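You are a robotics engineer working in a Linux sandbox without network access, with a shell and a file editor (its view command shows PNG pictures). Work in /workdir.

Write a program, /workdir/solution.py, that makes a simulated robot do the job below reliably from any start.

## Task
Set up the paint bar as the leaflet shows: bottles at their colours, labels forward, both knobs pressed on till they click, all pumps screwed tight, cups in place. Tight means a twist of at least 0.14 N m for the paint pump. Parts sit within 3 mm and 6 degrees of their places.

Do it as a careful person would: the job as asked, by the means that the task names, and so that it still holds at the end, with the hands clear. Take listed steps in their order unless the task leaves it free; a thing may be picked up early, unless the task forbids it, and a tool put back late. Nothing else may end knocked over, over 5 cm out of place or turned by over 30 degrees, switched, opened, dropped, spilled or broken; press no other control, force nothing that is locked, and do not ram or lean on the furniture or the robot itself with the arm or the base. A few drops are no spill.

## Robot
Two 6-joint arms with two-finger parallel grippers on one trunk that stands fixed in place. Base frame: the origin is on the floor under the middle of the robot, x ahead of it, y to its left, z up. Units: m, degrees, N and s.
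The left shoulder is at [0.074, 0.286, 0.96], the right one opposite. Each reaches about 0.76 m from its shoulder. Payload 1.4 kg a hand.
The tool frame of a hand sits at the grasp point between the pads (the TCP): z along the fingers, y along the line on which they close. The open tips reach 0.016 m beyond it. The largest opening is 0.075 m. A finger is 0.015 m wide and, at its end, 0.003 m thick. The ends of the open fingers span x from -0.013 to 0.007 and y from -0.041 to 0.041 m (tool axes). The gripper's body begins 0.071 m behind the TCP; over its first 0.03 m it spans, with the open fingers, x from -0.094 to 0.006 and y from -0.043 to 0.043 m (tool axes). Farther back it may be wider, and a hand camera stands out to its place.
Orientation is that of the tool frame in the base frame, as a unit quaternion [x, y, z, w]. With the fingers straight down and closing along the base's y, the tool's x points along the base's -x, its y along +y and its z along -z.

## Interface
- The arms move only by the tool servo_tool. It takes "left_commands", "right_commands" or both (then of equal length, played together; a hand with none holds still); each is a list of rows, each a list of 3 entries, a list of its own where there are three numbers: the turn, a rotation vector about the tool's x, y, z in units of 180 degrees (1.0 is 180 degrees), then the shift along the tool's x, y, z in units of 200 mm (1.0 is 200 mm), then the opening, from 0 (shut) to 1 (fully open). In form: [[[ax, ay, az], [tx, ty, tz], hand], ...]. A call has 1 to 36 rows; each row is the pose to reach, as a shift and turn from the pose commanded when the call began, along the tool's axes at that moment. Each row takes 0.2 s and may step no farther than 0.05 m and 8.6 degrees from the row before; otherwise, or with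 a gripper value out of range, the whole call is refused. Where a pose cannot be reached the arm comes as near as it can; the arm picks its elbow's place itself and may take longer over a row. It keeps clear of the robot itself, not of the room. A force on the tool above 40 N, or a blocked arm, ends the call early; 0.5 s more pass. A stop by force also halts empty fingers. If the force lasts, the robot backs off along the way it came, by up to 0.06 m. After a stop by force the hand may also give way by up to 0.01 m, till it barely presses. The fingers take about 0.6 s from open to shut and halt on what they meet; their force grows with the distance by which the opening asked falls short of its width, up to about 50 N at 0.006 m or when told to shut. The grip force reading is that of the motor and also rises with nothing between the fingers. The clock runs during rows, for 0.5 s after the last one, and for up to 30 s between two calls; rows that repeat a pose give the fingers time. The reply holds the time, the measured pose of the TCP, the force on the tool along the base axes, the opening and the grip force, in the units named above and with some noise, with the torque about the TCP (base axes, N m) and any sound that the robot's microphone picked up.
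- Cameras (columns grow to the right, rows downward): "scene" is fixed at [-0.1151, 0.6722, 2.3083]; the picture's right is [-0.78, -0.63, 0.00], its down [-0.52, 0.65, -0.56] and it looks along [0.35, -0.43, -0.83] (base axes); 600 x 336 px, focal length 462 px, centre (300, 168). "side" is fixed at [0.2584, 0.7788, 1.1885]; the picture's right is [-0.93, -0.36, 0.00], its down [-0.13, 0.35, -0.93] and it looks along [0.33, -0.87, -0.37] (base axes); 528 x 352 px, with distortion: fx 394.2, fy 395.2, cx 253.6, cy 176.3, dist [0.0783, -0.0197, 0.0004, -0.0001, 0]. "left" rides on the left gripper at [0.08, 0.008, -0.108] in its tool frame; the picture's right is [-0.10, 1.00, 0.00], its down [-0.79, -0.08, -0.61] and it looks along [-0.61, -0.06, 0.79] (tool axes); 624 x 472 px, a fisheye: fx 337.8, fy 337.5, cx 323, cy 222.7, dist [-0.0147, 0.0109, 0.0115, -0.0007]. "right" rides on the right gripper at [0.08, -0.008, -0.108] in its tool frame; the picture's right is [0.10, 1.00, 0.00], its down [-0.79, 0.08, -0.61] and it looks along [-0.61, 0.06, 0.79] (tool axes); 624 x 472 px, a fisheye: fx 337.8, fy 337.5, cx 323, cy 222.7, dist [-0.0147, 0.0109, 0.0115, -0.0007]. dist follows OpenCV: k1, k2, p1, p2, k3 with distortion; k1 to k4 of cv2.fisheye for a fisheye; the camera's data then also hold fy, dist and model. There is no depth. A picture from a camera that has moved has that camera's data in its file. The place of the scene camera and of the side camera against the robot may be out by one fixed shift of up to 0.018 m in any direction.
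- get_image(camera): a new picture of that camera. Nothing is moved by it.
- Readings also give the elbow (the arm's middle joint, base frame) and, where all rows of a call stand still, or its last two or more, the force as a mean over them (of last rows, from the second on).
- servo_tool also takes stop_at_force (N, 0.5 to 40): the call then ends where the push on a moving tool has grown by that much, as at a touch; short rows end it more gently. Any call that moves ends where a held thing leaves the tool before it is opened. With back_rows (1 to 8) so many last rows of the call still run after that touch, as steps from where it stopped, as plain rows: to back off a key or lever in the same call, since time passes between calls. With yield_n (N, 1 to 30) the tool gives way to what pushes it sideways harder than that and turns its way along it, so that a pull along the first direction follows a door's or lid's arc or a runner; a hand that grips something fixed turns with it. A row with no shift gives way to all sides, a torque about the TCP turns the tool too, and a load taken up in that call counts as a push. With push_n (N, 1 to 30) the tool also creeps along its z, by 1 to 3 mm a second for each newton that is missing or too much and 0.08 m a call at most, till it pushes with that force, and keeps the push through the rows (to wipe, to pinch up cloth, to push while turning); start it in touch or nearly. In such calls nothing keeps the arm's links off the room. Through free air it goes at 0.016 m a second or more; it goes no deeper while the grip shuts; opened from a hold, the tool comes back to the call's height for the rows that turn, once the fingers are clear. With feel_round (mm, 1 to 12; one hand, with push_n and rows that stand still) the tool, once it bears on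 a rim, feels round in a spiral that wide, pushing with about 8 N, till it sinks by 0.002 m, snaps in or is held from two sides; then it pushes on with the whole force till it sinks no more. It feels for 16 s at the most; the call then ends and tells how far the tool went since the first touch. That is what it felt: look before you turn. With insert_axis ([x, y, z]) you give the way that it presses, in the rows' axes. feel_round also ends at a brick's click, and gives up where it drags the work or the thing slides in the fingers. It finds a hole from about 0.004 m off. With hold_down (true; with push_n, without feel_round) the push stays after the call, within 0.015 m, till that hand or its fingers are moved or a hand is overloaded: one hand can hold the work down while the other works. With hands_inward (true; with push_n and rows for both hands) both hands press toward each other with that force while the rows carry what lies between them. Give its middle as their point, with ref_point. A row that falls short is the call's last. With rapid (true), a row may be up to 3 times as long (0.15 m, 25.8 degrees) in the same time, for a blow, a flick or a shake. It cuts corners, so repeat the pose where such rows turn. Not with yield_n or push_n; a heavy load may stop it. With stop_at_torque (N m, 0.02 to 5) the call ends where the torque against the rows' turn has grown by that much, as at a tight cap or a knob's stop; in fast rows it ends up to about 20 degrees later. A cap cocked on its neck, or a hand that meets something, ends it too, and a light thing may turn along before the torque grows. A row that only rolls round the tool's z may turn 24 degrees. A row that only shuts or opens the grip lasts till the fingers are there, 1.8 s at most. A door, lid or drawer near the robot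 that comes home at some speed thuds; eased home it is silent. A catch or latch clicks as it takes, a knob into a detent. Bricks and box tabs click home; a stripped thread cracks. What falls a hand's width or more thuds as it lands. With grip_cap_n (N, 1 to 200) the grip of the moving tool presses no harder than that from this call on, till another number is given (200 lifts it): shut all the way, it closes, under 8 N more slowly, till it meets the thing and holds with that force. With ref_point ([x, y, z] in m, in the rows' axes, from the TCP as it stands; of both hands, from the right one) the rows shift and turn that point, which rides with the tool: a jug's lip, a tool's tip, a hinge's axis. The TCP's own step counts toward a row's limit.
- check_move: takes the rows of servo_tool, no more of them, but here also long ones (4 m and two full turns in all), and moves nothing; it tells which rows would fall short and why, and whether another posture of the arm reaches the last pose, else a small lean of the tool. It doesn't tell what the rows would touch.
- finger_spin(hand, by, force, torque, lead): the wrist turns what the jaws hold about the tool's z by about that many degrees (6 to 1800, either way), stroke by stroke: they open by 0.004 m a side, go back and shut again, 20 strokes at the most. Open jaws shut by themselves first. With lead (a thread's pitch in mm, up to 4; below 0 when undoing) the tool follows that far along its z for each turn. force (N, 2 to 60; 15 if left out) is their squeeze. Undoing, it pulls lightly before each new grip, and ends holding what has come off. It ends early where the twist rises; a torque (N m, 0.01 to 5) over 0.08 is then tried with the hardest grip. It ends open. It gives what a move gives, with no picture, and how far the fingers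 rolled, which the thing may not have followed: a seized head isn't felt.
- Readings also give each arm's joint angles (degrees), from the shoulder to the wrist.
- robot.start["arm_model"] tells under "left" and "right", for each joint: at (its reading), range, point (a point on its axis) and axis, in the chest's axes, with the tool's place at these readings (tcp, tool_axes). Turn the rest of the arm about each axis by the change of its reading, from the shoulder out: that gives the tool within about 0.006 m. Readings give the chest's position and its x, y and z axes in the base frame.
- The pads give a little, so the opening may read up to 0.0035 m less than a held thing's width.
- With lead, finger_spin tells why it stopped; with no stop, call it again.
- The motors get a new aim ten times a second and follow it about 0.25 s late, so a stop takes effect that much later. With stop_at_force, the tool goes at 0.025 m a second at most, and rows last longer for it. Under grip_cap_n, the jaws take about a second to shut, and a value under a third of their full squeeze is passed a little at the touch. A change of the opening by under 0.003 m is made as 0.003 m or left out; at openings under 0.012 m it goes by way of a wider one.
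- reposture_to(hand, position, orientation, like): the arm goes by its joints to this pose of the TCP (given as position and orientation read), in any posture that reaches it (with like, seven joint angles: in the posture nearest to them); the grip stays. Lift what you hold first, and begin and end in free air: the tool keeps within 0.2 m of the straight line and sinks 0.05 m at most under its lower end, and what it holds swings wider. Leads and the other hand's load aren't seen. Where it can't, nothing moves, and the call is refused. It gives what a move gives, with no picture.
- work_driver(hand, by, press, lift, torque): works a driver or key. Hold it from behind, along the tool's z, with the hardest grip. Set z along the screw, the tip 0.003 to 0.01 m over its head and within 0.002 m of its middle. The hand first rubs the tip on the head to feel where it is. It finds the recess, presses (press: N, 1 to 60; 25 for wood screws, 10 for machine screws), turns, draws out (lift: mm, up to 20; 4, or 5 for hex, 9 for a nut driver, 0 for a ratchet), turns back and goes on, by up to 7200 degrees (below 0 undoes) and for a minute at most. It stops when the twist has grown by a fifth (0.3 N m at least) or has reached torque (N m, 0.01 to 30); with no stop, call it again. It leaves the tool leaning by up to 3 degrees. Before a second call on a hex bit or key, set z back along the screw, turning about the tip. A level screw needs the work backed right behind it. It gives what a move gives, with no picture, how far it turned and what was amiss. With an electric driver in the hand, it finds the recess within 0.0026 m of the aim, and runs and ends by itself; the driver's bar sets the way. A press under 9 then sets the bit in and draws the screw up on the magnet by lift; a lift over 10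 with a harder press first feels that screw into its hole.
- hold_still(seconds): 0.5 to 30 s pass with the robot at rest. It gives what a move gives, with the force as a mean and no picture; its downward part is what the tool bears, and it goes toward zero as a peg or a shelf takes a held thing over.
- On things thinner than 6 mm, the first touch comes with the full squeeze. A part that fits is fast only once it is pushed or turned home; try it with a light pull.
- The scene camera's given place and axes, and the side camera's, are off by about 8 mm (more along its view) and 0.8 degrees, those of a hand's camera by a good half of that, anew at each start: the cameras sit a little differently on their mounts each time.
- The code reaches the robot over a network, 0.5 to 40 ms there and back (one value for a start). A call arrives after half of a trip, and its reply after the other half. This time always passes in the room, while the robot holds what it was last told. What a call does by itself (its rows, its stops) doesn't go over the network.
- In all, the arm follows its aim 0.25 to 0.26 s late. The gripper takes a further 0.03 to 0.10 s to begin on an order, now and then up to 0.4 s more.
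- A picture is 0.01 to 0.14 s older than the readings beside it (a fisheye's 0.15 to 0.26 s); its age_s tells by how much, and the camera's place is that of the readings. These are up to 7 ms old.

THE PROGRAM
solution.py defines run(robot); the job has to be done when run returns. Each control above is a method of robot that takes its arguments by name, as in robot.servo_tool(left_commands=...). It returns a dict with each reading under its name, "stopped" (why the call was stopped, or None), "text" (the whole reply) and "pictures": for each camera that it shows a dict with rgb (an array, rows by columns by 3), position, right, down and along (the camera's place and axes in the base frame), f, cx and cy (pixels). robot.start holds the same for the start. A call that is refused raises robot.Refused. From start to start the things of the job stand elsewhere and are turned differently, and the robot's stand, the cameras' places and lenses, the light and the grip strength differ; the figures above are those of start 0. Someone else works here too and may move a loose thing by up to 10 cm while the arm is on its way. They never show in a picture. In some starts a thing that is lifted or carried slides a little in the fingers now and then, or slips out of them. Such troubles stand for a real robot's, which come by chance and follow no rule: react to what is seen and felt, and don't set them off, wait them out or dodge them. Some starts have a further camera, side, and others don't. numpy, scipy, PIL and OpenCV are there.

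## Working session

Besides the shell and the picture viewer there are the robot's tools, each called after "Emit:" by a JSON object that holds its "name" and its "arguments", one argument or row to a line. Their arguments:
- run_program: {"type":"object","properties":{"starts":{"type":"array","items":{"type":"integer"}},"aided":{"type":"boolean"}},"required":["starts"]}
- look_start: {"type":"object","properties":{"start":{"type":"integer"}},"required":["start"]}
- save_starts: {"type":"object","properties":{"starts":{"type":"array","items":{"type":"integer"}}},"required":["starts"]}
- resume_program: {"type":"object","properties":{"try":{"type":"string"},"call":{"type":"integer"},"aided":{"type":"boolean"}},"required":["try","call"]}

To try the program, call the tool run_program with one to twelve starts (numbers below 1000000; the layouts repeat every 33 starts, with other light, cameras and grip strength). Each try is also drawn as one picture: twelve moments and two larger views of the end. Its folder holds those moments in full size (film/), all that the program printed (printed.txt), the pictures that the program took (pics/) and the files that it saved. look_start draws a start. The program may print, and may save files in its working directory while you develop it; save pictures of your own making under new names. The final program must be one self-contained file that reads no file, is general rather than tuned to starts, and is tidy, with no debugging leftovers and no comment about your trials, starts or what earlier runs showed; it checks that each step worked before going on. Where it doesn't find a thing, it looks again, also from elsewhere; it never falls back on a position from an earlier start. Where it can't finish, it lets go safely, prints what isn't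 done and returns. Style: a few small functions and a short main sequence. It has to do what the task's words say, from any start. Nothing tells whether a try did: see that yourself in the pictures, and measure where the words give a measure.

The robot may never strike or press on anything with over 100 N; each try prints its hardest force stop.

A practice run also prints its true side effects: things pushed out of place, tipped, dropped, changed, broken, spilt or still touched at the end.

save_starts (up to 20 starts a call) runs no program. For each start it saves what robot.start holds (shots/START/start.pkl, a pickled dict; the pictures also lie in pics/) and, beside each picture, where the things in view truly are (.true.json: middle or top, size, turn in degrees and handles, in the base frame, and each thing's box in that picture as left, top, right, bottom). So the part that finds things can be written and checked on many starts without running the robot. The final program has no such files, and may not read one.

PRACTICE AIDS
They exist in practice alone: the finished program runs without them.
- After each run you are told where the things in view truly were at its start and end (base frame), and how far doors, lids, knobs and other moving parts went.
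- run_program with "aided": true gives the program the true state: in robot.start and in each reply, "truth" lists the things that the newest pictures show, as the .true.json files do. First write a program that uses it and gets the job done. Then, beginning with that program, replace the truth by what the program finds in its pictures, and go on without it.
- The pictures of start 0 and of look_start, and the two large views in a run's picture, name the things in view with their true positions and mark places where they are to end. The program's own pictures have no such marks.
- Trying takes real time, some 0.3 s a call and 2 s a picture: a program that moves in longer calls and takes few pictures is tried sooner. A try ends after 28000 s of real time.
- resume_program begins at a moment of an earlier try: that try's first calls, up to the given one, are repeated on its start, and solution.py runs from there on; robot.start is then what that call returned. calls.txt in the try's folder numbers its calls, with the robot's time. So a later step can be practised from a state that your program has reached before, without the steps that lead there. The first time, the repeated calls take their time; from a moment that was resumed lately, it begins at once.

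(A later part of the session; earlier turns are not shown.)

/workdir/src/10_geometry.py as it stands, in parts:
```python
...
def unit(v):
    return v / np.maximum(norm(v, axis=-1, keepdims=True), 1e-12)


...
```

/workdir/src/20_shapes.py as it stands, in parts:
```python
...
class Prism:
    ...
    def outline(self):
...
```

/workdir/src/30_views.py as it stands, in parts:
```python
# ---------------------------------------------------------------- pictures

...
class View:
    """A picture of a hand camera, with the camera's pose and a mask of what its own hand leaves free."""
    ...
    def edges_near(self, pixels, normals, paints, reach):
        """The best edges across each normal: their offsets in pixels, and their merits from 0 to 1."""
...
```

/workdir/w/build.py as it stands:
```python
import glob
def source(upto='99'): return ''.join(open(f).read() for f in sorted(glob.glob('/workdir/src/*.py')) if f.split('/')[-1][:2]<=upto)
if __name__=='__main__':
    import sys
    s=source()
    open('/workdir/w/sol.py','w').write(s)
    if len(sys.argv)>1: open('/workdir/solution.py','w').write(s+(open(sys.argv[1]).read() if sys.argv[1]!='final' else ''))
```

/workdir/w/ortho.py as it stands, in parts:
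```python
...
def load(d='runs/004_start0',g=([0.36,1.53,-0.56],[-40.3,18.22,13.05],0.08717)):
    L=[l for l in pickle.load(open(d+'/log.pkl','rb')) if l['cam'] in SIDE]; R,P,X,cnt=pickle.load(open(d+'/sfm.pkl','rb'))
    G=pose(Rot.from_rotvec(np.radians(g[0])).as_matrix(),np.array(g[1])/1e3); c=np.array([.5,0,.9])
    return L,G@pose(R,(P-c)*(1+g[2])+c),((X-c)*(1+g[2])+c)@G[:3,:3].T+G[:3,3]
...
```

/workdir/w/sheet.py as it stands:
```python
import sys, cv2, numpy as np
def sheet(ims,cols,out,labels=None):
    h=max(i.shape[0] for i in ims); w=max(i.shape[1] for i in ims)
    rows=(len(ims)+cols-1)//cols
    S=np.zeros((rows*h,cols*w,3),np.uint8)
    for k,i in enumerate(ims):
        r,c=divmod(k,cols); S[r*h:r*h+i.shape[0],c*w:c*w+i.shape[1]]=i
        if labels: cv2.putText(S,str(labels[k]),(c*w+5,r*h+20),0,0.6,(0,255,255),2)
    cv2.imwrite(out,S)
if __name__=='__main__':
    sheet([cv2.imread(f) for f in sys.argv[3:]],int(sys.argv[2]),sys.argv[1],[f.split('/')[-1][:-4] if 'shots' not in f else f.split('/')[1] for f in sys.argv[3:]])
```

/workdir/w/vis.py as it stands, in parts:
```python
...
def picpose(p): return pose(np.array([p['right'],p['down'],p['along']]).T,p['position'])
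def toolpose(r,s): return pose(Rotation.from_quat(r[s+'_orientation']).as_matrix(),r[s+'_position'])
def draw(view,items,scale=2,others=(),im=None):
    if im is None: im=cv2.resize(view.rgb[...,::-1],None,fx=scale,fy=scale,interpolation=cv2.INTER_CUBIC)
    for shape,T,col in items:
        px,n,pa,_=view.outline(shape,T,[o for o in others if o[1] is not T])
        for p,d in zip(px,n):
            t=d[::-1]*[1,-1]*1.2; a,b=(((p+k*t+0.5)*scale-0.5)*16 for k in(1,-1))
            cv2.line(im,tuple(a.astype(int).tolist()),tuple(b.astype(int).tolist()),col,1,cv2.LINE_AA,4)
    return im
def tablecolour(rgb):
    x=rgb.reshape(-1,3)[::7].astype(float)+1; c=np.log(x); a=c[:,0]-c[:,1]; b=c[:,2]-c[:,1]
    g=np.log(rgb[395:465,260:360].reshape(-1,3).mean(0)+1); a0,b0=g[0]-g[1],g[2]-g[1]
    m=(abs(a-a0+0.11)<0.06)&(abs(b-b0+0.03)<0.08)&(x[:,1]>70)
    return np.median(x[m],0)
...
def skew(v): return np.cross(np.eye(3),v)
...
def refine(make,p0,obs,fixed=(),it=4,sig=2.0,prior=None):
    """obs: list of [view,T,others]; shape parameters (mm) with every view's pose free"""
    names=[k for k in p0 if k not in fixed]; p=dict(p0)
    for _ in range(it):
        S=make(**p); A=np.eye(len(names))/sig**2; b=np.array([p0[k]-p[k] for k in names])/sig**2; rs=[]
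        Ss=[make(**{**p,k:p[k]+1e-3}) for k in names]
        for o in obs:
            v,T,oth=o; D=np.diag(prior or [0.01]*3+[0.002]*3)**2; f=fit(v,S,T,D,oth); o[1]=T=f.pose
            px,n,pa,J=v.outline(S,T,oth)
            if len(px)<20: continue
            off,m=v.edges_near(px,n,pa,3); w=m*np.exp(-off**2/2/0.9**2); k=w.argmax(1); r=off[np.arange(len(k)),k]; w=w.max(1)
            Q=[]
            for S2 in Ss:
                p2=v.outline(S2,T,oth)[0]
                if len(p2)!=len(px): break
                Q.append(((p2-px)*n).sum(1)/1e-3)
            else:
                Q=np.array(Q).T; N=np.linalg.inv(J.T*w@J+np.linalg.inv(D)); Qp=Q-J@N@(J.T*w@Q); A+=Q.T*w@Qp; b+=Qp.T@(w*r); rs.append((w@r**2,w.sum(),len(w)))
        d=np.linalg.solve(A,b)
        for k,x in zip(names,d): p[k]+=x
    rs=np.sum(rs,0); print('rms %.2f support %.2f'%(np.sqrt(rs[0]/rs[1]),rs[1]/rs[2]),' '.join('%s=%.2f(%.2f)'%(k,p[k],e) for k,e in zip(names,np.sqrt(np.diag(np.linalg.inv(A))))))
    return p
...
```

Emit:
{"name": "run_program", "arguments": {
  "starts": [0,1,3,8,13,19,22,27],
  "aided": true
}}

```text
start 0: the program ran to its end; ended at 47 s after 52 calls; force stops 0; side effects: none; picture: runs/007_start0/film.png
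truly, at the start (base frame, m): paint bar base middle [0.553, -0.079, 0.816], turned -95.0 degrees; white paint bottle middle [0.726, 0.201, 0.808], turned -83.0 degrees; portion cup middle [0.46, 0.313, 0.762], turned -90.0 degrees; yellow paint bottle middle [0.535, 0.225, 0.814], turned -94.0 degrees; portion cup middle [0.457, 0.204, 0.762], turned 136.0 degrees; red paint bottle middle [0.717, 0.285, 0.808], turned -167.0 degrees; portion cup middle [0.39, 0.313, 0.762], turned -90.0 degrees; blue paint bottle middle [0.535, 0.313, 0.814], turned -96.0 degrees; portion cup middle [0.372, 0.199, 0.762], turned 154.0 degrees; neck plate middle [0.511, -0.309, 0.758], turned 2.0 degrees; cup rail middle [0.51, 0.137, 0.754], turned 0.0 degrees; paint pump middle [0.424, -0.411, 0.761], turned -14.0 degrees; paint pump middle [0.486, -0.473, 0.823], turned 2.0 degrees; paint pump middle [0.591, -0.43, 0.761], turned -67.0 degrees; paint pump middle [0.727, -0.374, 0.755], turned -25.0 degrees; post knob middle [0.463, -0.357, 0.755], turned 37.0 degrees
truly, at the end (base frame, m): paint bar base middle [0.553, -0.079, 0.816], turned -95.0 degrees; white paint bottle middle [0.726, 0.201, 0.808], turned -83.0 degrees; portion cup middle [0.46, 0.313, 0.762], turned -90.0 degrees; yellow paint bottle middle [0.535, 0.225, 0.814], turned -94.0 degrees; portion cup middle [0.457, 0.204, 0.762], turned 136.0 degrees; red paint bottle middle [0.717, 0.285, 0.808], turned -167.0 degrees; portion cup middle [0.39, 0.313, 0.762], turned -90.0 degrees; blue paint bottle middle [0.535, 0.313, 0.814], turned -96.0 degrees; portion cup middle [0.372, 0.199, 0.762], turned 154.0 degrees; neck plate middle [0.511, -0.309, 0.758], turned 2.0 degrees; cup rail middle [0.51,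 0.137, 0.754], turned 0.0 degrees; paint pump middle [0.424, -0.411, 0.761], turned -14.0 degrees; paint pump middle [0.486, -0.473, 0.823], turned 2.0 degrees; paint pump middle [0.591, -0.43, 0.761], turned -67.0 degrees; paint pump middle [0.727, -0.374, 0.755], turned -25.0 degrees; post knob middle [0.463, -0.357, 0.755], turned 37.0 degrees

start 1: the program ran to its end; ended at 228 s after 171 calls; force stops 0; side effects: none; picture: runs/007_start1/film.png
truly, at the start (base frame, m): paint bar base middle [0.448, -0.038, 0.816], turned -90.0 degrees; white paint bottle middle [0.611, 0.246, 0.808], turned -17.0 degrees; portion cup middle [0.384, 0.355, 0.762], turned 158.0 degrees; yellow paint bottle middle [0.46, 0.269, 0.814], turned -89.0 degrees; portion cup middle [0.383, 0.255, 0.762], turned 4.0 degrees; red paint bottle middle [0.525, 0.363, 0.814], turned -87.0 degrees; portion cup middle [0.29, 0.363, 0.762], turned -90.0 degrees; blue paint bottle middle [0.45, 0.355, 0.814], turned -13.0 degrees; portion cup middle [0.29, 0.283, 0.762], turned -90.0 degrees; neck plate middle [0.411, -0.248, 0.758], turned 0.0 degrees; cup rail middle [0.303, 0.119, 0.753], turned 97.0 degrees; paint pump middle [0.285, -0.382, 0.758], turned -132.0 degrees; paint pump middle [0.369, -0.371, 0.761], turned -163.0 degrees; paint pump middle [0.488, -0.354, 0.761], turned 166.0 degrees; paint pump middle [0.641, -0.39, 0.749], turned -7.0 degrees; post knob middle [0.305, -0.317, 0.761], turned -90.0 degrees
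truly, at the end (base frame, m): paint bar base middle [0.448, -0.038, 0.816], turned -90.0 degrees; white paint bottle middle [0.611, 0.246, 0.808], turned -17.0 degrees; portion cup middle [0.384, 0.355, 0.762], turned 158.0 degrees; yellow paint bottle middle [0.46, 0.269, 0.814], turned -89.0 degrees; portion cup middle [0.383, 0.255, 0.762], turned 4.0 degrees; red paint bottle middle [0.525, 0.363, 0.814], turned -87.0 degrees; portion cup middle [0.29, 0.363, 0.762], turned -90.0 degrees; blue paint bottle middle [0.45, 0.355, 0.814], turned -13.0 degrees; portion cup middle [0.29, 0.283, 0.762], turned -90.0 degrees; neck plate middle [0.411, -0.248, 0.758], turned 0.0 degrees; cup rail middle [0.303, 0.119, 0.753], turned 97.0 degrees; paint pump middle [0.285, -0.382, 0.758], turned -132.0 degrees; paint pump middle [0.369, -0.371, 0.761], turned -163.0 degrees; paint pump middle [0.488, -0.354, 0.761], turned 166.0 degrees; paint pump middle [0.641, -0.39, 0.749], turned -7.0 degrees; post knob middle [0.305, -0.317, 0.761], turned -90.0 degrees
0.28 1.4/0.24 1.3/0.44
B 1.6/0.38 2.0/0.22 5.9/0.37 1.1/0.22 0.7/0.17 1.1/0.33
B 5.1/0.33 1.3/0.34 1.9/0.50 1.6/0.28 1.5/0.22 0.8/0.23
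C 1.4/0.24 5.2/1.54 1.8/0.43 0.8/0.18 0.8/0.25 1.5/0.21
C 3.6/0.18 3.7/0.78 2.1/0.40 2.2/0.29 1.4/0.56 1.7/0.38
C 9.7/0.94 6.5/1.57 1.3/0.16 1.2/0.30 1.5/0.24 1.2/0.13
D 3.7/0.48 5.8/1.01 1.8/0.42 1.3/0.35 1.2/0.13 1.1/0.13
D 5.4/0.17 2.9/0.79 0.1/0.36 1.7/0.14 1.9/0.30 2.5/0.41
D 2.9/0.12 4.5/0.98 2.9/0.40 2.0/0.04 0.9/0.27 1.1/0.21
E 2.5/0.40 3.0/0.18 2.5/0.51 1.2/0.32 3.4/0.43 2.7/0.15
E 2.2/0.38 2.3/0.44 2.1/0.03 2.9/0.39 2.1/0.26 2.3/0.25
E 5.2/0.13 1.2/0.43 4.5/0.52 2.2/0.34 0.8/0.32 0.2/0.20
3 t 217.9 p [0.2743, -0.1255, 0.7808] F [0.3, 0.0, 0.3] M [0.02, 0.03, -0.01] w 0.0000 g 36.1 stop None 
5 t 220.2 p [0.2697, -0.1288, 0.7834] F [0.7, 0.4, 1.3] M [-0.03, 0.02, 0.0] w 0.0000 g 36.4 stop None 
8 t 222.6 p [0.2712, -0.1263, 0.7813] F [0.5, 0.7, -0.8] M [0.01, -0.01, 0.04] w 0.0000 g 36.1 stop None 
t: 222.6
left_position: [0.4544, 0.3678, 0.9706]
left_orientation: [0.087, 0.981, 0.046, 0.168]
left_contact_force: [-0.5, -0.4, -0.5]
left_ft_torque: [0.01, -0.06, -0.01]
left_width: 0.075
left_grasp_force: 0.0
left_joint angles: [-7.4, 18.7, 0.0, 84.9, 56.3, 91.0, -17.7]
left_elbow: [0.1641, 0.3141, 1.21]
right_position: [0.2712, -0.1263, 0.7813]
right_orientation: [-0.173, 0.977, 0.021, 0.127]
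right_contact_force: [0.5, 0.7, -0.8]
right_ft_torque: [0.01, -0.01, 0.04]
right_width: 0.0
right_grasp_force: 36.1
right_joint angles: [39.5, 15.2, 0.0, 137.2, 13.6, 95.0, 18.8]
right_elbow: [0.1289, -0.243, 1.215]
right hand out of reach, approached as far as the arm can: row 3 (row 3: the arm would meet the robot's body; short by 0.007 m and 0.0 degrees)
right joints allow a turn about the tool's z of: [0.0, -110.0]
chest position: [-0.0001, 0.0, 0.9601]
chest axes: [[1.0, 0.0, 0.0], [0.0, 1.0, 0.0], [0.0, 0.0, 1.0]]
t 223.4 p [0.2709, -0.1267, 0.781] F [0.3, -0.2, 1.1] M [-0.03, 0.04, -0.01] w 0.0000 g 36.1 stop None 
t 224.1 p [0.2708, -0.1267, 0.781] F [-0.3, 0.7, -0.3] M [-0.03, 0.02, 0.03] w 0.0000 g 35.9 stop None 
t 224.8 p [0.2708, -0.1267, 0.781] F [0.2, -0.6, 0.2] M [0.03, 0.02, 0.01] w 0.0000 g 35.7 stop None 
t 225.6 p [0.2707, -0.1268, 0.781] F [0.1, 0.0, 0.1] M [0.01, 0.01, 0.01] w 0.0000 g 36.2 stop None 
t 226.3 p [0.2707, -0.1268, 0.7809] F [-0.2, -0.3, -0.3] M [0.01, 0.04, 0.02] w 0.0000 g 36.0 stop None 
t 228.1 p [0.2667, -0.1298, 0.8249] F [0.3, 1.2, -0.2] M [-0.01, 0.02, 0.03] w 0.0000 g 36.0 stop None

start 3: the program ran to its end; ended at 224 s after 171 calls; force stops 1, the hardest at 40 N; side effects: none; picture: runs/007_start3/film.png
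truly, at the start (base frame, m): paint bar base middle [0.556, -0.137, 0.816], turned -176.0 degrees; white paint bottle middle [0.67, 0.212, 0.814], turned 130.0 degrees; portion cup middle [0.497, 0.31, 0.762], turned -88.0 degrees; yellow paint bottle middle [0.576, 0.225, 0.814], turned -92.0 degrees; portion cup middle [0.485, 0.228, 0.762], turned 127.0 degrees; red paint bottle middle [0.773, 0.232, 0.808], turned -7.0 degrees; portion cup middle [0.42, 0.338, 0.762], turned 63.0 degrees; blue paint bottle middle [0.572, 0.295, 0.814], turned -113.0 degrees; portion cup middle [0.415, 0.207, 0.762], turned -39.0 degrees; neck plate middle [0.561, -0.298, 0.758], turned 0.0 degrees; cup rail middle [0.512, 0.068, 0.752], turned -14.0 degrees; paint pump middle [0.427, -0.427, 0.761], turned -178.0 degrees; paint pump middle [0.55, -0.529, 0.749], turned -79.0 degrees; paint pump middle [0.662, -0.486, 0.761], turned -178.0 degrees; paint pump middle [0.742, -0.423, 0.757], turned 4.0 degrees; post knob middle [0.477, -0.391, 0.755], turned -133.0 degrees
truly, at the end (base frame, m): paint bar base middle [0.556, -0.137, 0.816], turned -176.0 degrees; white paint bottle middle [0.67, 0.212, 0.814], turned 130.0 degrees; portion cup middle [0.497, 0.31, 0.762], turned -88.0 degrees; yellow paint bottle middle [0.576, 0.225, 0.814], turned -92.0 degrees; portion cup middle [0.485, 0.228, 0.762], turned 127.0 degrees; red paint bottle middle [0.773, 0.232, 0.808], turned -7.0 degrees; portion cup middle [0.42, 0.338, 0.762], turned 63.0 degrees; blue paint bottle middle [0.572, 0.295, 0.814], turned -113.0 degrees; portion cup middle [0.415, 0.207, 0.762], turned -39.0 degrees; neck plate middle [0.561, -0.298, 0.758], turned 0.0 degrees; cup rail middle [0.512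, 0.068, 0.752], turned -14.0 degrees; paint pump middle [0.427, -0.427, 0.761], turned -178.0 degrees; paint pump middle [0.55, -0.529, 0.749], turned -79.0 degrees; paint pump middle [0.662, -0.486, 0.761], turned -178.0 degrees; paint pump middle [0.742, -0.423, 0.757], turned 4.0 degrees; post knob middle [0.477, -0.391, 0.755], turned -133.0 degrees
 2.0/0.46
E 5.0/0.23 5.9/0.62 3.1/0.62 0.9/0.35 1.9/0.50 2.1/0.22
E 2.3/0.12 1.0/0.26 1.8/0.34 1.2/0.32 0.5/0.25 0.9/0.25
3 t 211.3 p [0.4463, -0.1693, 0.8332] F [0.2, 0.1, 2.2] M [-0.03, 0.05, 0.01] w 0.0000 g 0.6 stop stopped in row 2 (right hand): the force on the tool changed by as much as was asked; the commanded pose now lies on the row's line, as far along as the tool got 
5 t 213.9 p [0.4452, -0.1693, 0.8335] F [-0.4, -0.5, 0.1] M [-0.03, 0.02, -0.02] w 0.0000 g 0.1 stop stopped in row 2 (right hand): the force on the tool changed by as much as was asked; the commanded pose now lies on the row's line, as far along as the tool got 
8 t 216.8 p [0.4434, -0.1705, 0.8334] F [0.8, 0.5, 0.1] M [-0.03, 0.03, 0.02] w 0.0000 g 0.0 stop stopped in row 2 (right hand): the force on the tool changed by as much as was asked; the commanded pose now lies on the row's line, as far along as the tool got 
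t: 216.8
left_position: [0.4528, 0.3671, 0.9701]
left_orientation: [0.084, 0.981, 0.044, 0.167]
left_contact_force: [-0.1, 0.3, -0.9]
left_ft_torque: [0.02, 0.02, 0.03]
left_width: 0.0751
left_grasp_force: 0.0
left_joint angles: [-7.5, 18.5, 0.0, 85.3, 56.3, 90.8, -17.4]
left_elbow: [0.163, 0.313, 1.2101]
right_position: [0.4434, -0.1705, 0.8334]
right_orientation: [-0.168, 0.969, 0.034, 0.179]
right_contact_force: [0.8, 0.5, 0.1]
right_ft_torque: [-0.03, 0.03, 0.02]
right_width: 0.0
right_grasp_force: 0.0
right_joint angles: [18.5, 26.8, 0.0, 105.9, 26.3, 89.4, -1.0]
right_elbow: [0.1922, -0.256, 1.1961]
right joints allow a turn about the tool's z of: [120.0, -120.0]
chest position: [-0.0, -0.0, 0.96]
chest axes: [[1.0, 0.0, 0.0], [0.0, 1.0, 0.0], [0.0, 0.0, 1.0]]
stops so far: 1, the hardest at 40 N
stopped in row 2 (right hand): the force on the tool changed by as much as was asked; the commanded pose now lies on the row's line, as far along as the tool got
t 217.9 p [0.446, -0.1693, 0.8331] F [-1.1, -0.5, 4.9] M [-0.02, 0.07, 0.02] w 0.0000 g 0.0 stop None 
t 219.0 p [0.446, -0.1691, 0.833] F [-1.3, -0.7, 7.1] M [0.0, 0.1, 0.01] w 0.0000 g 0.2 stop None 
t 220.1 p [0.4462, -0.1692, 0.8328] F [-2.8, -1.2, 9.5] M [-0.02, 0.16, 0.0] w 0.0000 g 0.3 stop None 
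t 221.2 p [0.4464, -0.169, 0.8327] F [-2.7, -1.3, 13.2] M [0.02, 0.17, 0.0] w 0.0000 g 0.1 stop None 
t 222.3 p [0.4464, -0.1691, 0.8326] F [-4.5, -1.2, 15.5] M [0.01, 0.17, 0.03] w 0.0000 g 0.1 stop None 
t 224.0 p [0.443, -0.1708, 0.8497] F [-0.5, -1.2, -1.2] M [0.02, -0.01, -0.02] w 0.0000 g 0.0 stop None

start 8: the program ran to its end; ended at 235 s after 171 calls; force stops 0; side effects: none; picture: runs/007_start8/film.png
truly, at the start (base frame, m): paint bar base middle [0.495, -0.067, 0.816], turned -174.0 degrees; white paint bottle middle [0.615, 0.214, 0.814], turned -87.0 degrees; portion cup middle [0.454, 0.289, 0.762], turned 19.0 degrees; yellow paint bottle middle [0.525, 0.217, 0.814], turned -96.0 degrees; portion cup middle [0.459, 0.193, 0.762], turned -69.0 degrees; red paint bottle middle [0.72, 0.294, 0.808], turned -136.0 degrees; portion cup middle [0.383, 0.309, 0.762], turned -92.0 degrees; blue paint bottle middle [0.544, 0.289, 0.814], turned -101.0 degrees; portion cup middle [0.364, 0.224, 0.762], turned -41.0 degrees; neck plate middle [0.502, -0.305, 0.758], turned 1.0 degrees; cup rail middle [0.509, 0.099, 0.754], turned 179.0 degrees; paint pump middle [0.382, -0.49, 0.761], turned 160.0 degrees; paint pump middle [0.472, -0.468, 0.823], turned 1.0 degrees; paint pump middle [0.568, -0.512, 0.761], turned -105.0 degrees; paint pump middle [0.678, -0.413, 0.757], turned -5.0 degrees; post knob middle [0.384, -0.365, 0.755], turned 116.0 degrees
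truly, at the end (base frame, m): paint bar base middle [0.495, -0.067, 0.816], turned -174.0 degrees; white paint bottle middle [0.615, 0.214, 0.814], turned -87.0 degrees; portion cup middle [0.454, 0.289, 0.762], turned 19.0 degrees; yellow paint bottle middle [0.525, 0.217, 0.814], turned -96.0 degrees; portion cup middle [0.459, 0.193, 0.762], turned -69.0 degrees; red paint bottle middle [0.72, 0.294, 0.808], turned -136.0 degrees; portion cup middle [0.383, 0.309, 0.762], turned -92.0 degrees; blue paint bottle middle [0.544, 0.289, 0.814], turned -101.0 degrees; portion cup middle [0.364, 0.224, 0.762], turned -41.0 degrees; neck plate middle [0.502, -0.305, 0.758], turned 1.0 degrees; cup rail middle [0.509, 0.099, 0.754], turned 179.0 degrees; paint pump middle [0.382, -0.49, 0.761], turned 160.0 degrees; paint pump middle [0.472, -0.468, 0.823], turned 1.0 degrees; paint pump middle [0.568, -0.512, 0.761], turned -105.0 degrees; paint pump middle [0.678, -0.413, 0.757], turned -5.0 degrees; post knob middle [0.384, -0.365, 0.755], turned 116.0 degrees
.1/0.27 0.8/0.31 0.7/0.02
E 8.2/0.53 2.4/0.11 2.0/0.21 1.0/0.17 1.0/0.26 2.8/0.31
E 5.3/0.15 5.7/0.60 1.8/0.32 0.9/0.21 0.9/0.16 2.2/0.28
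3 t 218.3 p [0.3679, -0.1823, 0.759] F [-0.4, -0.5, 0.9] M [0.04, 0.01, 0.02] w 0.0000 g 35.2 stop stopped in row 5 (right hand): the force on the tool changed by as much as was asked; the commanded pose now lies on the row's line, as far along as the tool got 
5 t 222.7 p [0.3649, -0.1836, 0.7586] F [-0.6, -0.6, 0.3] M [0.0, 0.01, -0.02] w 0.0000 g 35.6 stop stopped in row 6 (right hand): the force on the tool changed by as much as was asked; the commanded pose now lies on the row's line, as far along as the tool got 
8 t 227.1 p [0.3642, -0.1839, 0.7587] F [0.0, 0.0, -0.6] M [0.01, 0.01, -0.03] w 0.0000 g 35.3 stop stopped in row 7 (right hand): the force on the tool changed by as much as was asked; the commanded pose now lies on the row's line, as far along as the tool got 
t: 227.1
left_position: [0.452, 0.3675, 0.9718]
left_orientation: [0.085, 0.981, 0.047, 0.169]
left_contact_force: [0.0, 0.8, 0.3]
left_ft_torque: [0.0, -0.02, 0.0]
left_width: 0.075
left_grasp_force: 0.0
left_joint angles: [-7.5, 18.0, 0.0, 85.6, 56.1, 91.0, -17.6]
left_elbow: [0.1611, 0.3129, 1.211]
right_position: [0.3642, -0.1839, 0.7587]
right_orientation: [-0.172, 0.976, 0.024, 0.135]
right_contact_force: [0.0, 0.0, -0.6]
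right_ft_torque: [0.01, 0.01, -0.03]
right_width: 0.0
right_grasp_force: 35.3
right_joint angles: [20.9, 27.2, 0.0, 126.5, 10.7, 90.2, 0.9]
right_elbow: [0.191, -0.2498, 1.195]
right joints allow a turn about the tool's z of: [120.0, -120.0]
chest position: [0.0001, 0.0, 0.9601]
chest axes: [[1.0, 0.0, 0.0], [0.0, 1.0, 0.0], [0.0, 0.0, 1.0]]
stopped in row 7 (right hand): the force on the tool changed by as much as was asked; the commanded pose now lies on the row's line, as far along as the tool got
t 228.3 p [0.3646, -0.1835, 0.7582] F [-0.7, -1.1, 4.6] M [-0.03, 0.06, 0.03] w 0.0000 g 35.4 stop None 
t 229.4 p [0.3647, -0.1837, 0.7579] F [-1.8, -0.8, 9.6] M [-0.04, 0.06, 0.01] w 0.0000 g 35.9 stop None 
t 230.6 p [0.3647, -0.1836, 0.7571] F [-3.8, -1.3, 14.0] M [-0.04, 0.07, -0.02] w 0.0000 g 35.1 stop None 
t 231.7 p [0.3646, -0.1834, 0.7567] F [-5.2, -1.9, 17.5] M [-0.07, 0.11, 0.01] w 0.0000 g 35.0 stop None 
t 232.8 p [0.3646, -0.1837, 0.7563] F [-4.8, -2.2, 21.5] M [-0.03, 0.14, 0.01] w 0.0000 g 35.3 stop None 
t 234.6 p [0.3614, -0.1849, 0.7776] F [0.6, -0.1, -0.1] M [-0.01, -0.01, -0.02] w 0.0000 g 35.8 stop None

start 13: the program ran to its end; ended at 45 s after 52 calls; force stops 0; side effects: none; picture: runs/007_start13/film.png
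truly, at the start (base frame, m): paint bar base middle [0.491, 0.194, 0.816], turned 155.0 degrees; white paint bottle middle [0.625, 0.475, 0.814], turned -85.0 degrees; portion cup middle [0.458, 0.589, 0.762], turned 152.0 degrees; yellow paint bottle middle [0.524, 0.468, 0.814], turned -179.0 degrees; portion cup middle [0.46, 0.483, 0.762], turned -90.0 degrees; red paint bottle middle [0.717, 0.513, 0.808], turned -136.0 degrees; portion cup middle [0.39, 0.563, 0.762], turned -90.0 degrees; blue paint bottle middle [0.535, 0.563, 0.814], turned -96.0 degrees; portion cup middle [0.372, 0.465, 0.762], turned 33.0 degrees; neck plate middle [0.511, -0.048, 0.758], turned 0.0 degrees; cup rail middle [0.51, 0.387, 0.754], turned 0.0 degrees; paint pump middle [0.418, -0.235, 0.761], turned -168.0 degrees; paint pump middle [0.479, -0.21, 0.823], turned 0.0 degrees; paint pump middle [0.533, -0.254, 0.761], turned 123.0 degrees; paint pump middle [0.662, -0.176, 0.761], turned -78.0 degrees; post knob middle [0.397, -0.147, 0.755], turned -88.0 degrees
truly, at the end (base frame, m): paint bar base middle [0.491, 0.194, 0.816], turned 155.0 degrees; white paint bottle middle [0.625, 0.475, 0.814], turned -85.0 degrees; portion cup middle [0.458, 0.589, 0.762], turned 152.0 degrees; yellow paint bottle middle [0.524, 0.468, 0.814], turned -179.0 degrees; portion cup middle [0.46, 0.483, 0.762], turned -90.0 degrees; red paint bottle middle [0.717, 0.513, 0.808], turned -136.0 degrees; portion cup middle [0.39, 0.563, 0.762], turned -90.0 degrees; blue paint bottle middle [0.535, 0.563, 0.814], turned -96.0 degrees; portion cup middle [0.372, 0.465, 0.762], turned 33.0 degrees; neck plate middle [0.511, -0.048, 0.758], turned 0.0 degrees; cup rail middle [0.51,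 0.387, 0.754], turned 0.0 degrees; paint pump middle [0.418, -0.235, 0.761], turned -168.0 degrees; paint pump middle [0.479, -0.21, 0.823], turned 0.0 degrees; paint pump middle [0.533, -0.254, 0.761], turned 123.0 degrees; paint pump middle [0.662, -0.176, 0.761], turned -78.0 degrees; post knob middle [0.397, -0.147, 0.755], turned -88.0 degrees

start 19: the program ran to its end; ended at 46 s after 52 calls; force stops 0; side effects: none; picture: runs/007_start19/film.png
truly, at the start (base frame, m): paint bar base middle [0.502, -0.093, 0.816], turned 18.0 degrees; white paint bottle middle [0.625, 0.225, 0.814], turned -85.0 degrees; portion cup middle [0.448, 0.296, 0.762], turned 176.0 degrees; yellow paint bottle middle [0.535, 0.225, 0.814], turned -94.0 degrees; portion cup middle [0.46, 0.233, 0.762], turned -90.0 degrees; red paint bottle middle [0.625, 0.313, 0.814], turned -87.0 degrees; portion cup middle [0.39, 0.313, 0.762], turned -90.0 degrees; blue paint bottle middle [0.535, 0.313, 0.814], turned -96.0 degrees; portion cup middle [0.367, 0.228, 0.762], turned -169.0 degrees; neck plate middle [0.502, -0.32, 0.758], turned -2.0 degrees; cup rail middle [0.477, 0.117, 0.754], turned 21.0 degrees; paint pump middle [0.354, -0.551, 0.755], turned -104.0 degrees; paint pump middle [0.458, -0.419, 0.761], turned 70.0 degrees; paint pump middle [0.544, -0.443, 0.761], turned 2.0 degrees; paint pump middle [0.653, -0.445, 0.77], turned -92.0 degrees; post knob middle [0.394, -0.385, 0.761], turned -92.0 degrees
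truly, at the end (base frame, m): paint bar base middle [0.502, -0.093, 0.816], turned 18.0 degrees; white paint bottle middle [0.625, 0.225, 0.814], turned -85.0 degrees; portion cup middle [0.448, 0.296, 0.762], turned 176.0 degrees; yellow paint bottle middle [0.535, 0.225, 0.814], turned -94.0 degrees; portion cup middle [0.46, 0.233, 0.762], turned -90.0 degrees; red paint bottle middle [0.625, 0.313, 0.814], turned -87.0 degrees; portion cup middle [0.39, 0.313, 0.762], turned -90.0 degrees; blue paint bottle middle [0.535, 0.313, 0.814], turned -96.0 degrees; portion cup middle [0.367, 0.228, 0.762], turned -169.0 degrees; neck plate middle [0.502, -0.32, 0.758], turned -2.0 degrees; cup rail middle [0.477, 0.117, 0.754], turned 21.0 degrees; paint pump middle [0.354, -0.551, 0.755], turned -104.0 degrees; paint pump middle [0.458, -0.419, 0.761], turned 70.0 degrees; paint pump middle [0.544, -0.443, 0.761], turned 2.0 degrees; paint pump middle [0.653, -0.445, 0.77], turned -92.0 degrees; post knob middle [0.394, -0.385, 0.761], turned -92.0 degrees

start 22: the program ran to its end; ended at 45 s after 52 calls; force stops 0; side effects: none; picture: runs/007_start22/film.png
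truly, at the start (base frame, m): paint bar base middle [0.543, -0.079, 0.816], turned -86.0 degrees; white paint bottle middle [0.718, 0.222, 0.808], turned 26.0 degrees; portion cup middle [0.46, 0.313, 0.762], turned -90.0 degrees; yellow paint bottle middle [0.533, 0.215, 0.814], turned -154.0 degrees; portion cup middle [0.46, 0.233, 0.762], turned -90.0 degrees; red paint bottle middle [0.625, 0.313, 0.814], turned -87.0 degrees; portion cup middle [0.403, 0.304, 0.762], turned -169.0 degrees; blue paint bottle middle [0.535, 0.313, 0.814], turned -96.0 degrees; portion cup middle [0.39, 0.233, 0.762], turned -90.0 degrees; neck plate middle [0.522, -0.312, 0.758], turned -2.0 degrees; cup rail middle [0.51, 0.137, 0.754], turned 0.0 degrees; paint pump middle [0.385, -0.431, 0.758], turned -158.0 degrees; paint pump middle [0.5, -0.445, 0.761], turned -95.0 degrees; paint pump middle [0.573, -0.509, 0.761], turned -107.0 degrees; paint pump middle [0.641, -0.407, 0.761], turned -54.0 degrees; post knob middle [0.414, -0.377, 0.761], turned -92.0 degrees
truly, at the end (base frame, m): paint bar base middle [0.543, -0.079, 0.816], turned -86.0 degrees; white paint bottle middle [0.718, 0.222, 0.808], turned 26.0 degrees; portion cup middle [0.46, 0.313, 0.762], turned -90.0 degrees; yellow paint bottle middle [0.533, 0.215, 0.814], turned -154.0 degrees; portion cup middle [0.46, 0.233, 0.762], turned -90.0 degrees; red paint bottle middle [0.625, 0.313, 0.814], turned -87.0 degrees; portion cup middle [0.403, 0.304, 0.762], turned -169.0 degrees; blue paint bottle middle [0.535, 0.313, 0.814], turned -96.0 degrees; portion cup middle [0.39, 0.233, 0.762], turned -90.0 degrees; neck plate middle [0.522, -0.312, 0.758], turned -2.0 degrees; cup rail middle [0.51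, 0.137, 0.754], turned 0.0 degrees; paint pump middle [0.385, -0.431, 0.758], turned -158.0 degrees; paint pump middle [0.5, -0.445, 0.761], turned -95.0 degrees; paint pump middle [0.573, -0.509, 0.761], turned -107.0 degrees; paint pump middle [0.641, -0.407, 0.761], turned -54.0 degrees; post knob middle [0.414, -0.377, 0.761], turned -92.0 degrees

start 27: the program ran to its end; ended at 47 s after 52 calls; force stops 0; side effects: none; picture: runs/007_start27/film.png
truly, at the start (base frame, m): paint bar base middle [0.539, 0.071, 0.816], turned -86.0 degrees; white paint bottle middle [0.615, 0.36, 0.814], turned 7.0 degrees; portion cup middle [0.435, 0.462, 0.762], turned -88.0 degrees; yellow paint bottle middle [0.513, 0.376, 0.814], turned -92.0 degrees; portion cup middle [0.437, 0.382, 0.762], turned -88.0 degrees; red paint bottle middle [0.704, 0.363, 0.808], turned 112.0 degrees; portion cup middle [0.365, 0.46, 0.762], turned -88.0 degrees; blue paint bottle middle [0.51, 0.464, 0.814], turned -94.0 degrees; portion cup middle [0.367, 0.38, 0.762], turned -88.0 degrees; neck plate middle [0.511, -0.148, 0.758], turned 0.0 degrees; cup rail middle [0.447, 0.283, 0.754], turned -177.0 degrees; paint pump middle [0.509, -0.409, 0.757], turned -113.0 degrees; paint pump middle [0.495, -0.363, 0.758], turned -93.0 degrees; paint pump middle [0.532, -0.273, 0.761], turned -78.0 degrees; paint pump middle [0.626, -0.253, 0.761], turned -132.0 degrees; post knob middle [0.454, -0.192, 0.755], turned 59.0 degrees
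truly, at the end (base frame, m): paint bar base middle [0.539, 0.071, 0.816], turned -86.0 degrees; white paint bottle middle [0.615, 0.36, 0.814], turned 7.0 degrees; portion cup middle [0.435, 0.462, 0.762], turned -88.0 degrees; yellow paint bottle middle [0.513, 0.376, 0.814], turned -92.0 degrees; portion cup middle [0.437, 0.382, 0.762], turned -88.0 degrees; red paint bottle middle [0.704, 0.363, 0.808], turned 112.0 degrees; portion cup middle [0.365, 0.46, 0.762], turned -88.0 degrees; blue paint bottle middle [0.51, 0.464, 0.814], turned -94.0 degrees; portion cup middle [0.367, 0.38, 0.762], turned -88.0 degrees; neck plate middle [0.511, -0.148, 0.758], turned 0.0 degrees; cup rail middle [0.447, 0.283, 0.754], turned -177.0 degrees; paint pump middle [0.509, -0.409, 0.757], turned -113.0 degrees; paint pump middle [0.495, -0.363, 0.758], turned -93.0 degrees; paint pump middle [0.532, -0.273, 0.761], turned -78.0 degrees; paint pump middle [0.626, -0.253, 0.761], turned -132.0 degrees; post knob middle [0.454, -0.192, 0.755], turned 59.0 degrees
```

```bash
cd /workdir; for s in 1 3 8; do grep -E '^[A-E] ' runs/007_start$s/printed.txt; echo; done
```

```text
A 2.2/0.16 2.7/0.18 2.6/0.18 2.4/0.25 2.3/0.50 1.0/0.27
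A 3.5/0.18 1.9/0.20 1.9/0.20 1.1/0.20 2.1/0.38 2.0/0.18
A 4.1/0.22 1.0/0.16 0.9/0.15 0.8/0.17 0.9/0.19 0.9/0.19
B 2.2/0.75 2.8/0.48 2.0/0.27 0.8/0.28 1.4/0.24 1.3/0.44
B 1.6/0.38 2.0/0.22 5.9/0.37 1.1/0.22 0.7/0.17 1.1/0.33
B 5.1/0.33 1.3/0.34 1.9/0.50 1.6/0.28 1.5/0.22 0.8/0.23
C 1.4/0.24 5.2/1.54 1.8/0.43 0.8/0.18 0.8/0.25 1.5/0.21
C 3.6/0.18 3.7/0.78 2.1/0.40 2.2/0.29 1.4/0.56 1.7/0.38
C 9.7/0.94 6.5/1.57 1.3/0.16 1.2/0.30 1.5/0.24 1.2/0.13
D 3.7/0.48 5.8/1.01 1.8/0.42 1.3/0.35 1.2/0.13 1.1/0.13
D 5.4/0.17 2.9/0.79 0.1/0.36 1.7/0.14 1.9/0.30 2.5/0.41
D 2.9/0.12 4.5/0.98 2.9/0.40 2.0/0.04 0.9/0.27 1.1/0.21
E 2.5/0.40 3.0/0.18 2.5/0.51 1.2/0.32 3.4/0.43 2.7/0.15
E 2.2/0.38 2.3/0.44 2.1/0.03 2.9/0.39 2.1/0.26 2.3/0.25
E 5.2/0.13 1.2/0.43 4.5/0.52 2.2/0.34 0.8/0.32 0.2/0.20

A 4.6/0.83 3.3/0.31 2.3/0.33 0.8/0.13 0.7/0.16 0.7/0.32
A 5.5/0.37 1.7/0.42 0.8/0.41 0.4/0.44 2.5/0.29 2.4/0.38
A 4.5/0.35 4.3/0.75 2.1/0.32 2.0/0.41 1.6/0.22 2.7/0.35
B 7.3/0.59 6.9/1.25 5.3/0.71 1.8/0.42 2.3/0.26 1.8/0.35
B 3.8/0.47 1.5/0.63 1.1/0.10 1.3/0.42 0.8/0.16 0.8/0.16
B 1.4/0.34 2.1/0.34 2.0/0.25 1.5/0.28 1.6/0.41 1.6/0.34
C 3.5/0.32 7.8/1.69 0.6/0.36 1.3/0.23 0.6/0.15 0.7/0.40
C 7.1/0.54 2.7/0.34 1.8/0.34 1.0/0.16 0.5/0.28 1.1/0.32
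C 1.8/0.37 2.6/0.48 0.4/0.16 0.5/0.08 0.9/0.28 0.5/0.36
D 5.0/0.50 4.8/0.47 1.0/0.25 0.9/0.13 0.3/0.14 1.0/0.24
D 1.3/0.26 2.5/0.13 1.4/0.17 1.2/0.15 0.5/0.16 1.3/0.24
D 3.7/0.19 4.6/0.60 1.6/0.33 1.5/0.15 1.4/0.28 2.6/0.30
E 5.6/0.13 6.8/0.74 2.5/0.32 1.3/0.18 1.6/0.28 2.0/0.46
E 5.0/0.23 5.9/0.62 3.1/0.62 0.9/0.35 1.9/0.50 2.1/0.22
E 2.3/0.12 1.0/0.26 1.8/0.34 1.2/0.32 0.5/0.25 0.9/0.25

A 9.7/1.09 4.1/0.83 3.9/0.83 2.8/0.61 1.1/0.27 1.6/0.48
A 7.1/0.32 2.2/0.17 1.1/0.29 0.7/0.22 0.2/0.22 1.5/0.25
A 3.9/0.20 3.3/0.51 3.2/0.34 1.9/0.16 0.9/0.25 0.3/0.20
B 5.0/0.36 5.6/0.95 4.7/0.72 0.4/0.21 1.0/0.18 0.9/0.18
B 3.0/0.38 0.9/0.14 0.6/0.47 0.7/0.09 1.6/0.26 1.8/0.11
B 1.3/0.49 1.5/0.19 1.5/0.24 0.8/0.32 1.6/0.29 1.6/0.22
C 3.0/0.18 4.8/0.85 1.4/0.40 1.0/0.15 0.5/0.24 0.8/0.27
C 2.6/0.74 4.5/0.96 0.7/0.31 1.5/0.18 0.8/0.42 0.7/0.41
C 4.1/0.37 2.1/0.69 1.1/0.29 2.7/0.29 1.1/0.19 1.3/0.26
D 6.0/0.62 4.4/0.68 1.7/0.18 0.4/0.21 2.4/0.18 2.5/0.18
D 3.0/0.53 0.7/0.48 0.8/0.25 2.5/0.46 0.4/0.11 2.0/0.28
D 5.6/0.57 2.7/0.43 2.3/0.39 1.9/0.35 0.4/0.13 2.9/0.14
E 7.3/0.18 1.4/0.15 3.8/0.36 1.1/0.27 0.8/0.31 0.7/0.02
E 8.2/0.53 2.4/0.11 2.0/0.21 1.0/0.17 1.0/0.26 2.8/0.31
E 5.3/0.15 5.7/0.60 1.8/0.32 0.9/0.21 0.9/0.16 2.2/0.28
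```

```bash
cd /workdir/w; cat > t3.py <<'E'
from vis import *
class Fingers:
    def __init__(s,width,lines):
        P=[];Tn=[];O=[]
        for line,out in lines:
            line=np.array(line)/1e3+[0,width/2,0]
            for a,b in zip(line,line[1:]):
                for way in (1,-1):
                    for k in np.linspace(0.12,0.88,8 if out[1] else 2): P.append((a+k*(b-a))*[1,way,1]); Tn.append(unit(b-a)*[1,way,1]); O.append(np.array(out)*[1,way,1])
        s.e=np.array(P),np.array(Tn),np.array(O,float),np.full(len(P),PAINT['black'])
    def edges(s,eye): return s.e
    def hides(s,eye,p): return np.zeros(len(p),bool)
def lines(x0,y0,y1,y2,y3,z3,y4,z4,ax,ay,bx,by,tz):
    return [([(x0,y0,15),(x0,y1,2),(x0,y2,-8),(x0,y3,z3),(x0,y4,z4)],(0,1,0)),([(ax,ay,10),(bx,by,-35)],(0,-1,0)),([(x0,0,tz),(x0,2.5,tz)],(0.5,0,1))]
p0=dict(x0=7,y0=2.7,y1=5,y2=8,y3=20,z3=-35,y4=23,z4=-50,ax=-6,ay=0,bx=-50,by=1.5,tz=16)
obs=[]
def add(pic,r,s):
    v=View(pic,0,None); v.camera=inv(toolpose(r,s))@picpose(pic); v.table=tablecolour(v.rgb); obs.append([v,r[s+'_width'],np.eye(4),s])
for st in range(40):
    d=pickle.load(open(f'/workdir/shots/{st}/start.pkl','rb'))
    for s in SIDES: add(d['pictures'][s],d,s)
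print(np.array([o[0].camera[:3,3] for o in obs[:8]])*1e3)
D=np.diag([0.005]*3+[0.003]*3)**2; G=np.eye(6); G[3:,:3]=skew(np.array([0.08,0,-0.108])); D=G@D@G.T
p=dict(p0); names=[k for k in p if k not in()]
for it in range(7):
    A=np.eye(len(names))/3**2; b=np.array([p0[k]-p[k] for k in names])/9; rs=[]; steps=[]
    for v,w,_,s in obs:
        S=Fingers(w,lines(**p)); f=fit(v,S,np.eye(4),D); st=gap(np.eye(4),f.pose); steps.append(st)
        px,n,pa,J=v.outline(S,f.pose); off,m=v.edges_near(px,n,pa,4); sg=2 if it<3 else 0.8; W=m*np.exp(-off**2/2/sg**2); k=W.argmax(1); r=off[np.arange(len(k)),k]; W=W.max(1)
        Q=np.array([((v.outline(Fingers(w,lines(**{**p,k:p[k]+1e-3})),f.pose)[0]-px)*n).sum(1)/1e-3 for k in names]).T
        rs.append((W@r**2,W.sum(),len(W))); r=r+J@st
        N=np.linalg.inv(J.T*W@J+np.linalg.inv(D)); Qp=Q-J@N@(J.T*W@Q); A+=Q.T*W@Qp; b+=Qp.T@(W*r)
    for k,x in zip(names,np.linalg.solve(A,b)): p[k]+=x
    sup=np.array(rs)[:,1]/np.array(rs)[:,2]; rs=np.sum(rs,0); steps=np.array(steps)
print('rms %.2f support %.2f'%(np.sqrt(rs[0]/rs[1]),rs[1]/rs[2]),' '.join('%s=%.2f'%(k,p[k]) for k in names))
print('mean',steps[::2].mean(0)*1e3,steps[1::2].mean(0)*1e3,'std',steps.std(0)*1e3,'min sup',np.sort(sup)[:6])
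L=pickle.load(open('/workdir/runs/005_start0/log.pkl','rb')); n0=len(obs)
for i in (6,8,10,12): add(L[i]['pic'],L[i]['r'],'right')
ims=[]
for v,w,_,s in obs[n0:]+obs[:2]:
    S=Fingers(w,lines(**p)); f=fit(v,S,np.eye(4),D); print(w,'%.2f'%f.support,gap(np.eye(4),f.pose)*1e3); ims.append(draw(v,[(S,f.pose,(0,255,0))],3)[480:1050,270:1600])
sheet([ims[0],ims[4]],1,'a.png')
E
time python t3.py
```

```text
[[  79.66    8.44 -109.58]
 [  79.3    -9.42 -107.77]
 [  79.8     8.45 -108.95]
 [  78.9    -7.94 -107.97]
 [  78.68    8.4  -109.66]
 [  80.6    -9.33 -108.02]
 [  79.17    7.39 -108.95]
 [  81.19   -7.62 -107.86]]
rms 0.21 support 0.75 x0=3.81 y0=5.03 y1=7.37 y2=9.10 y3=23.53 z3=-42.59 y4=25.86 z4=-48.92 ax=-15.38 ay=0.94 bx=-57.07 by=3.94 tz=19.23
mean [-0.72 -0.58  0.42 -0.58 -0.2  -1.53] [ 1.53 -0.08 -0.05  0.06 -0.4  -0.13] std [3.59 3.14 2.15 3.97 3.12 4.16] min sup [0.36 0.65 0.66 0.67 0.67 0.67]
0.0748 0.62 [ 7.33 -2.77 -2.33 -0.65 -4.17  5.53]
0.0388 0.59 [ 7.01 -1.74 -1.44 -2.23 -4.05  8.47]
0.0178 0.40 [ 2.76 -4.1   0.14 -1.58 -3.94  5.5 ]
0.0 0.33 [ 3.48  1.87 -0.59  1.88 -2.84  1.41]
0.075 0.74 [-4.44 -5.66 -0.35 -8.56  1.79 -0.08]
0.075 0.72 [ 8.14 -2.87 -2.25 -0.61 -4.26  5.83]
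real	0m22.934s
user	0m21.803s
sys	0m0.377s
```

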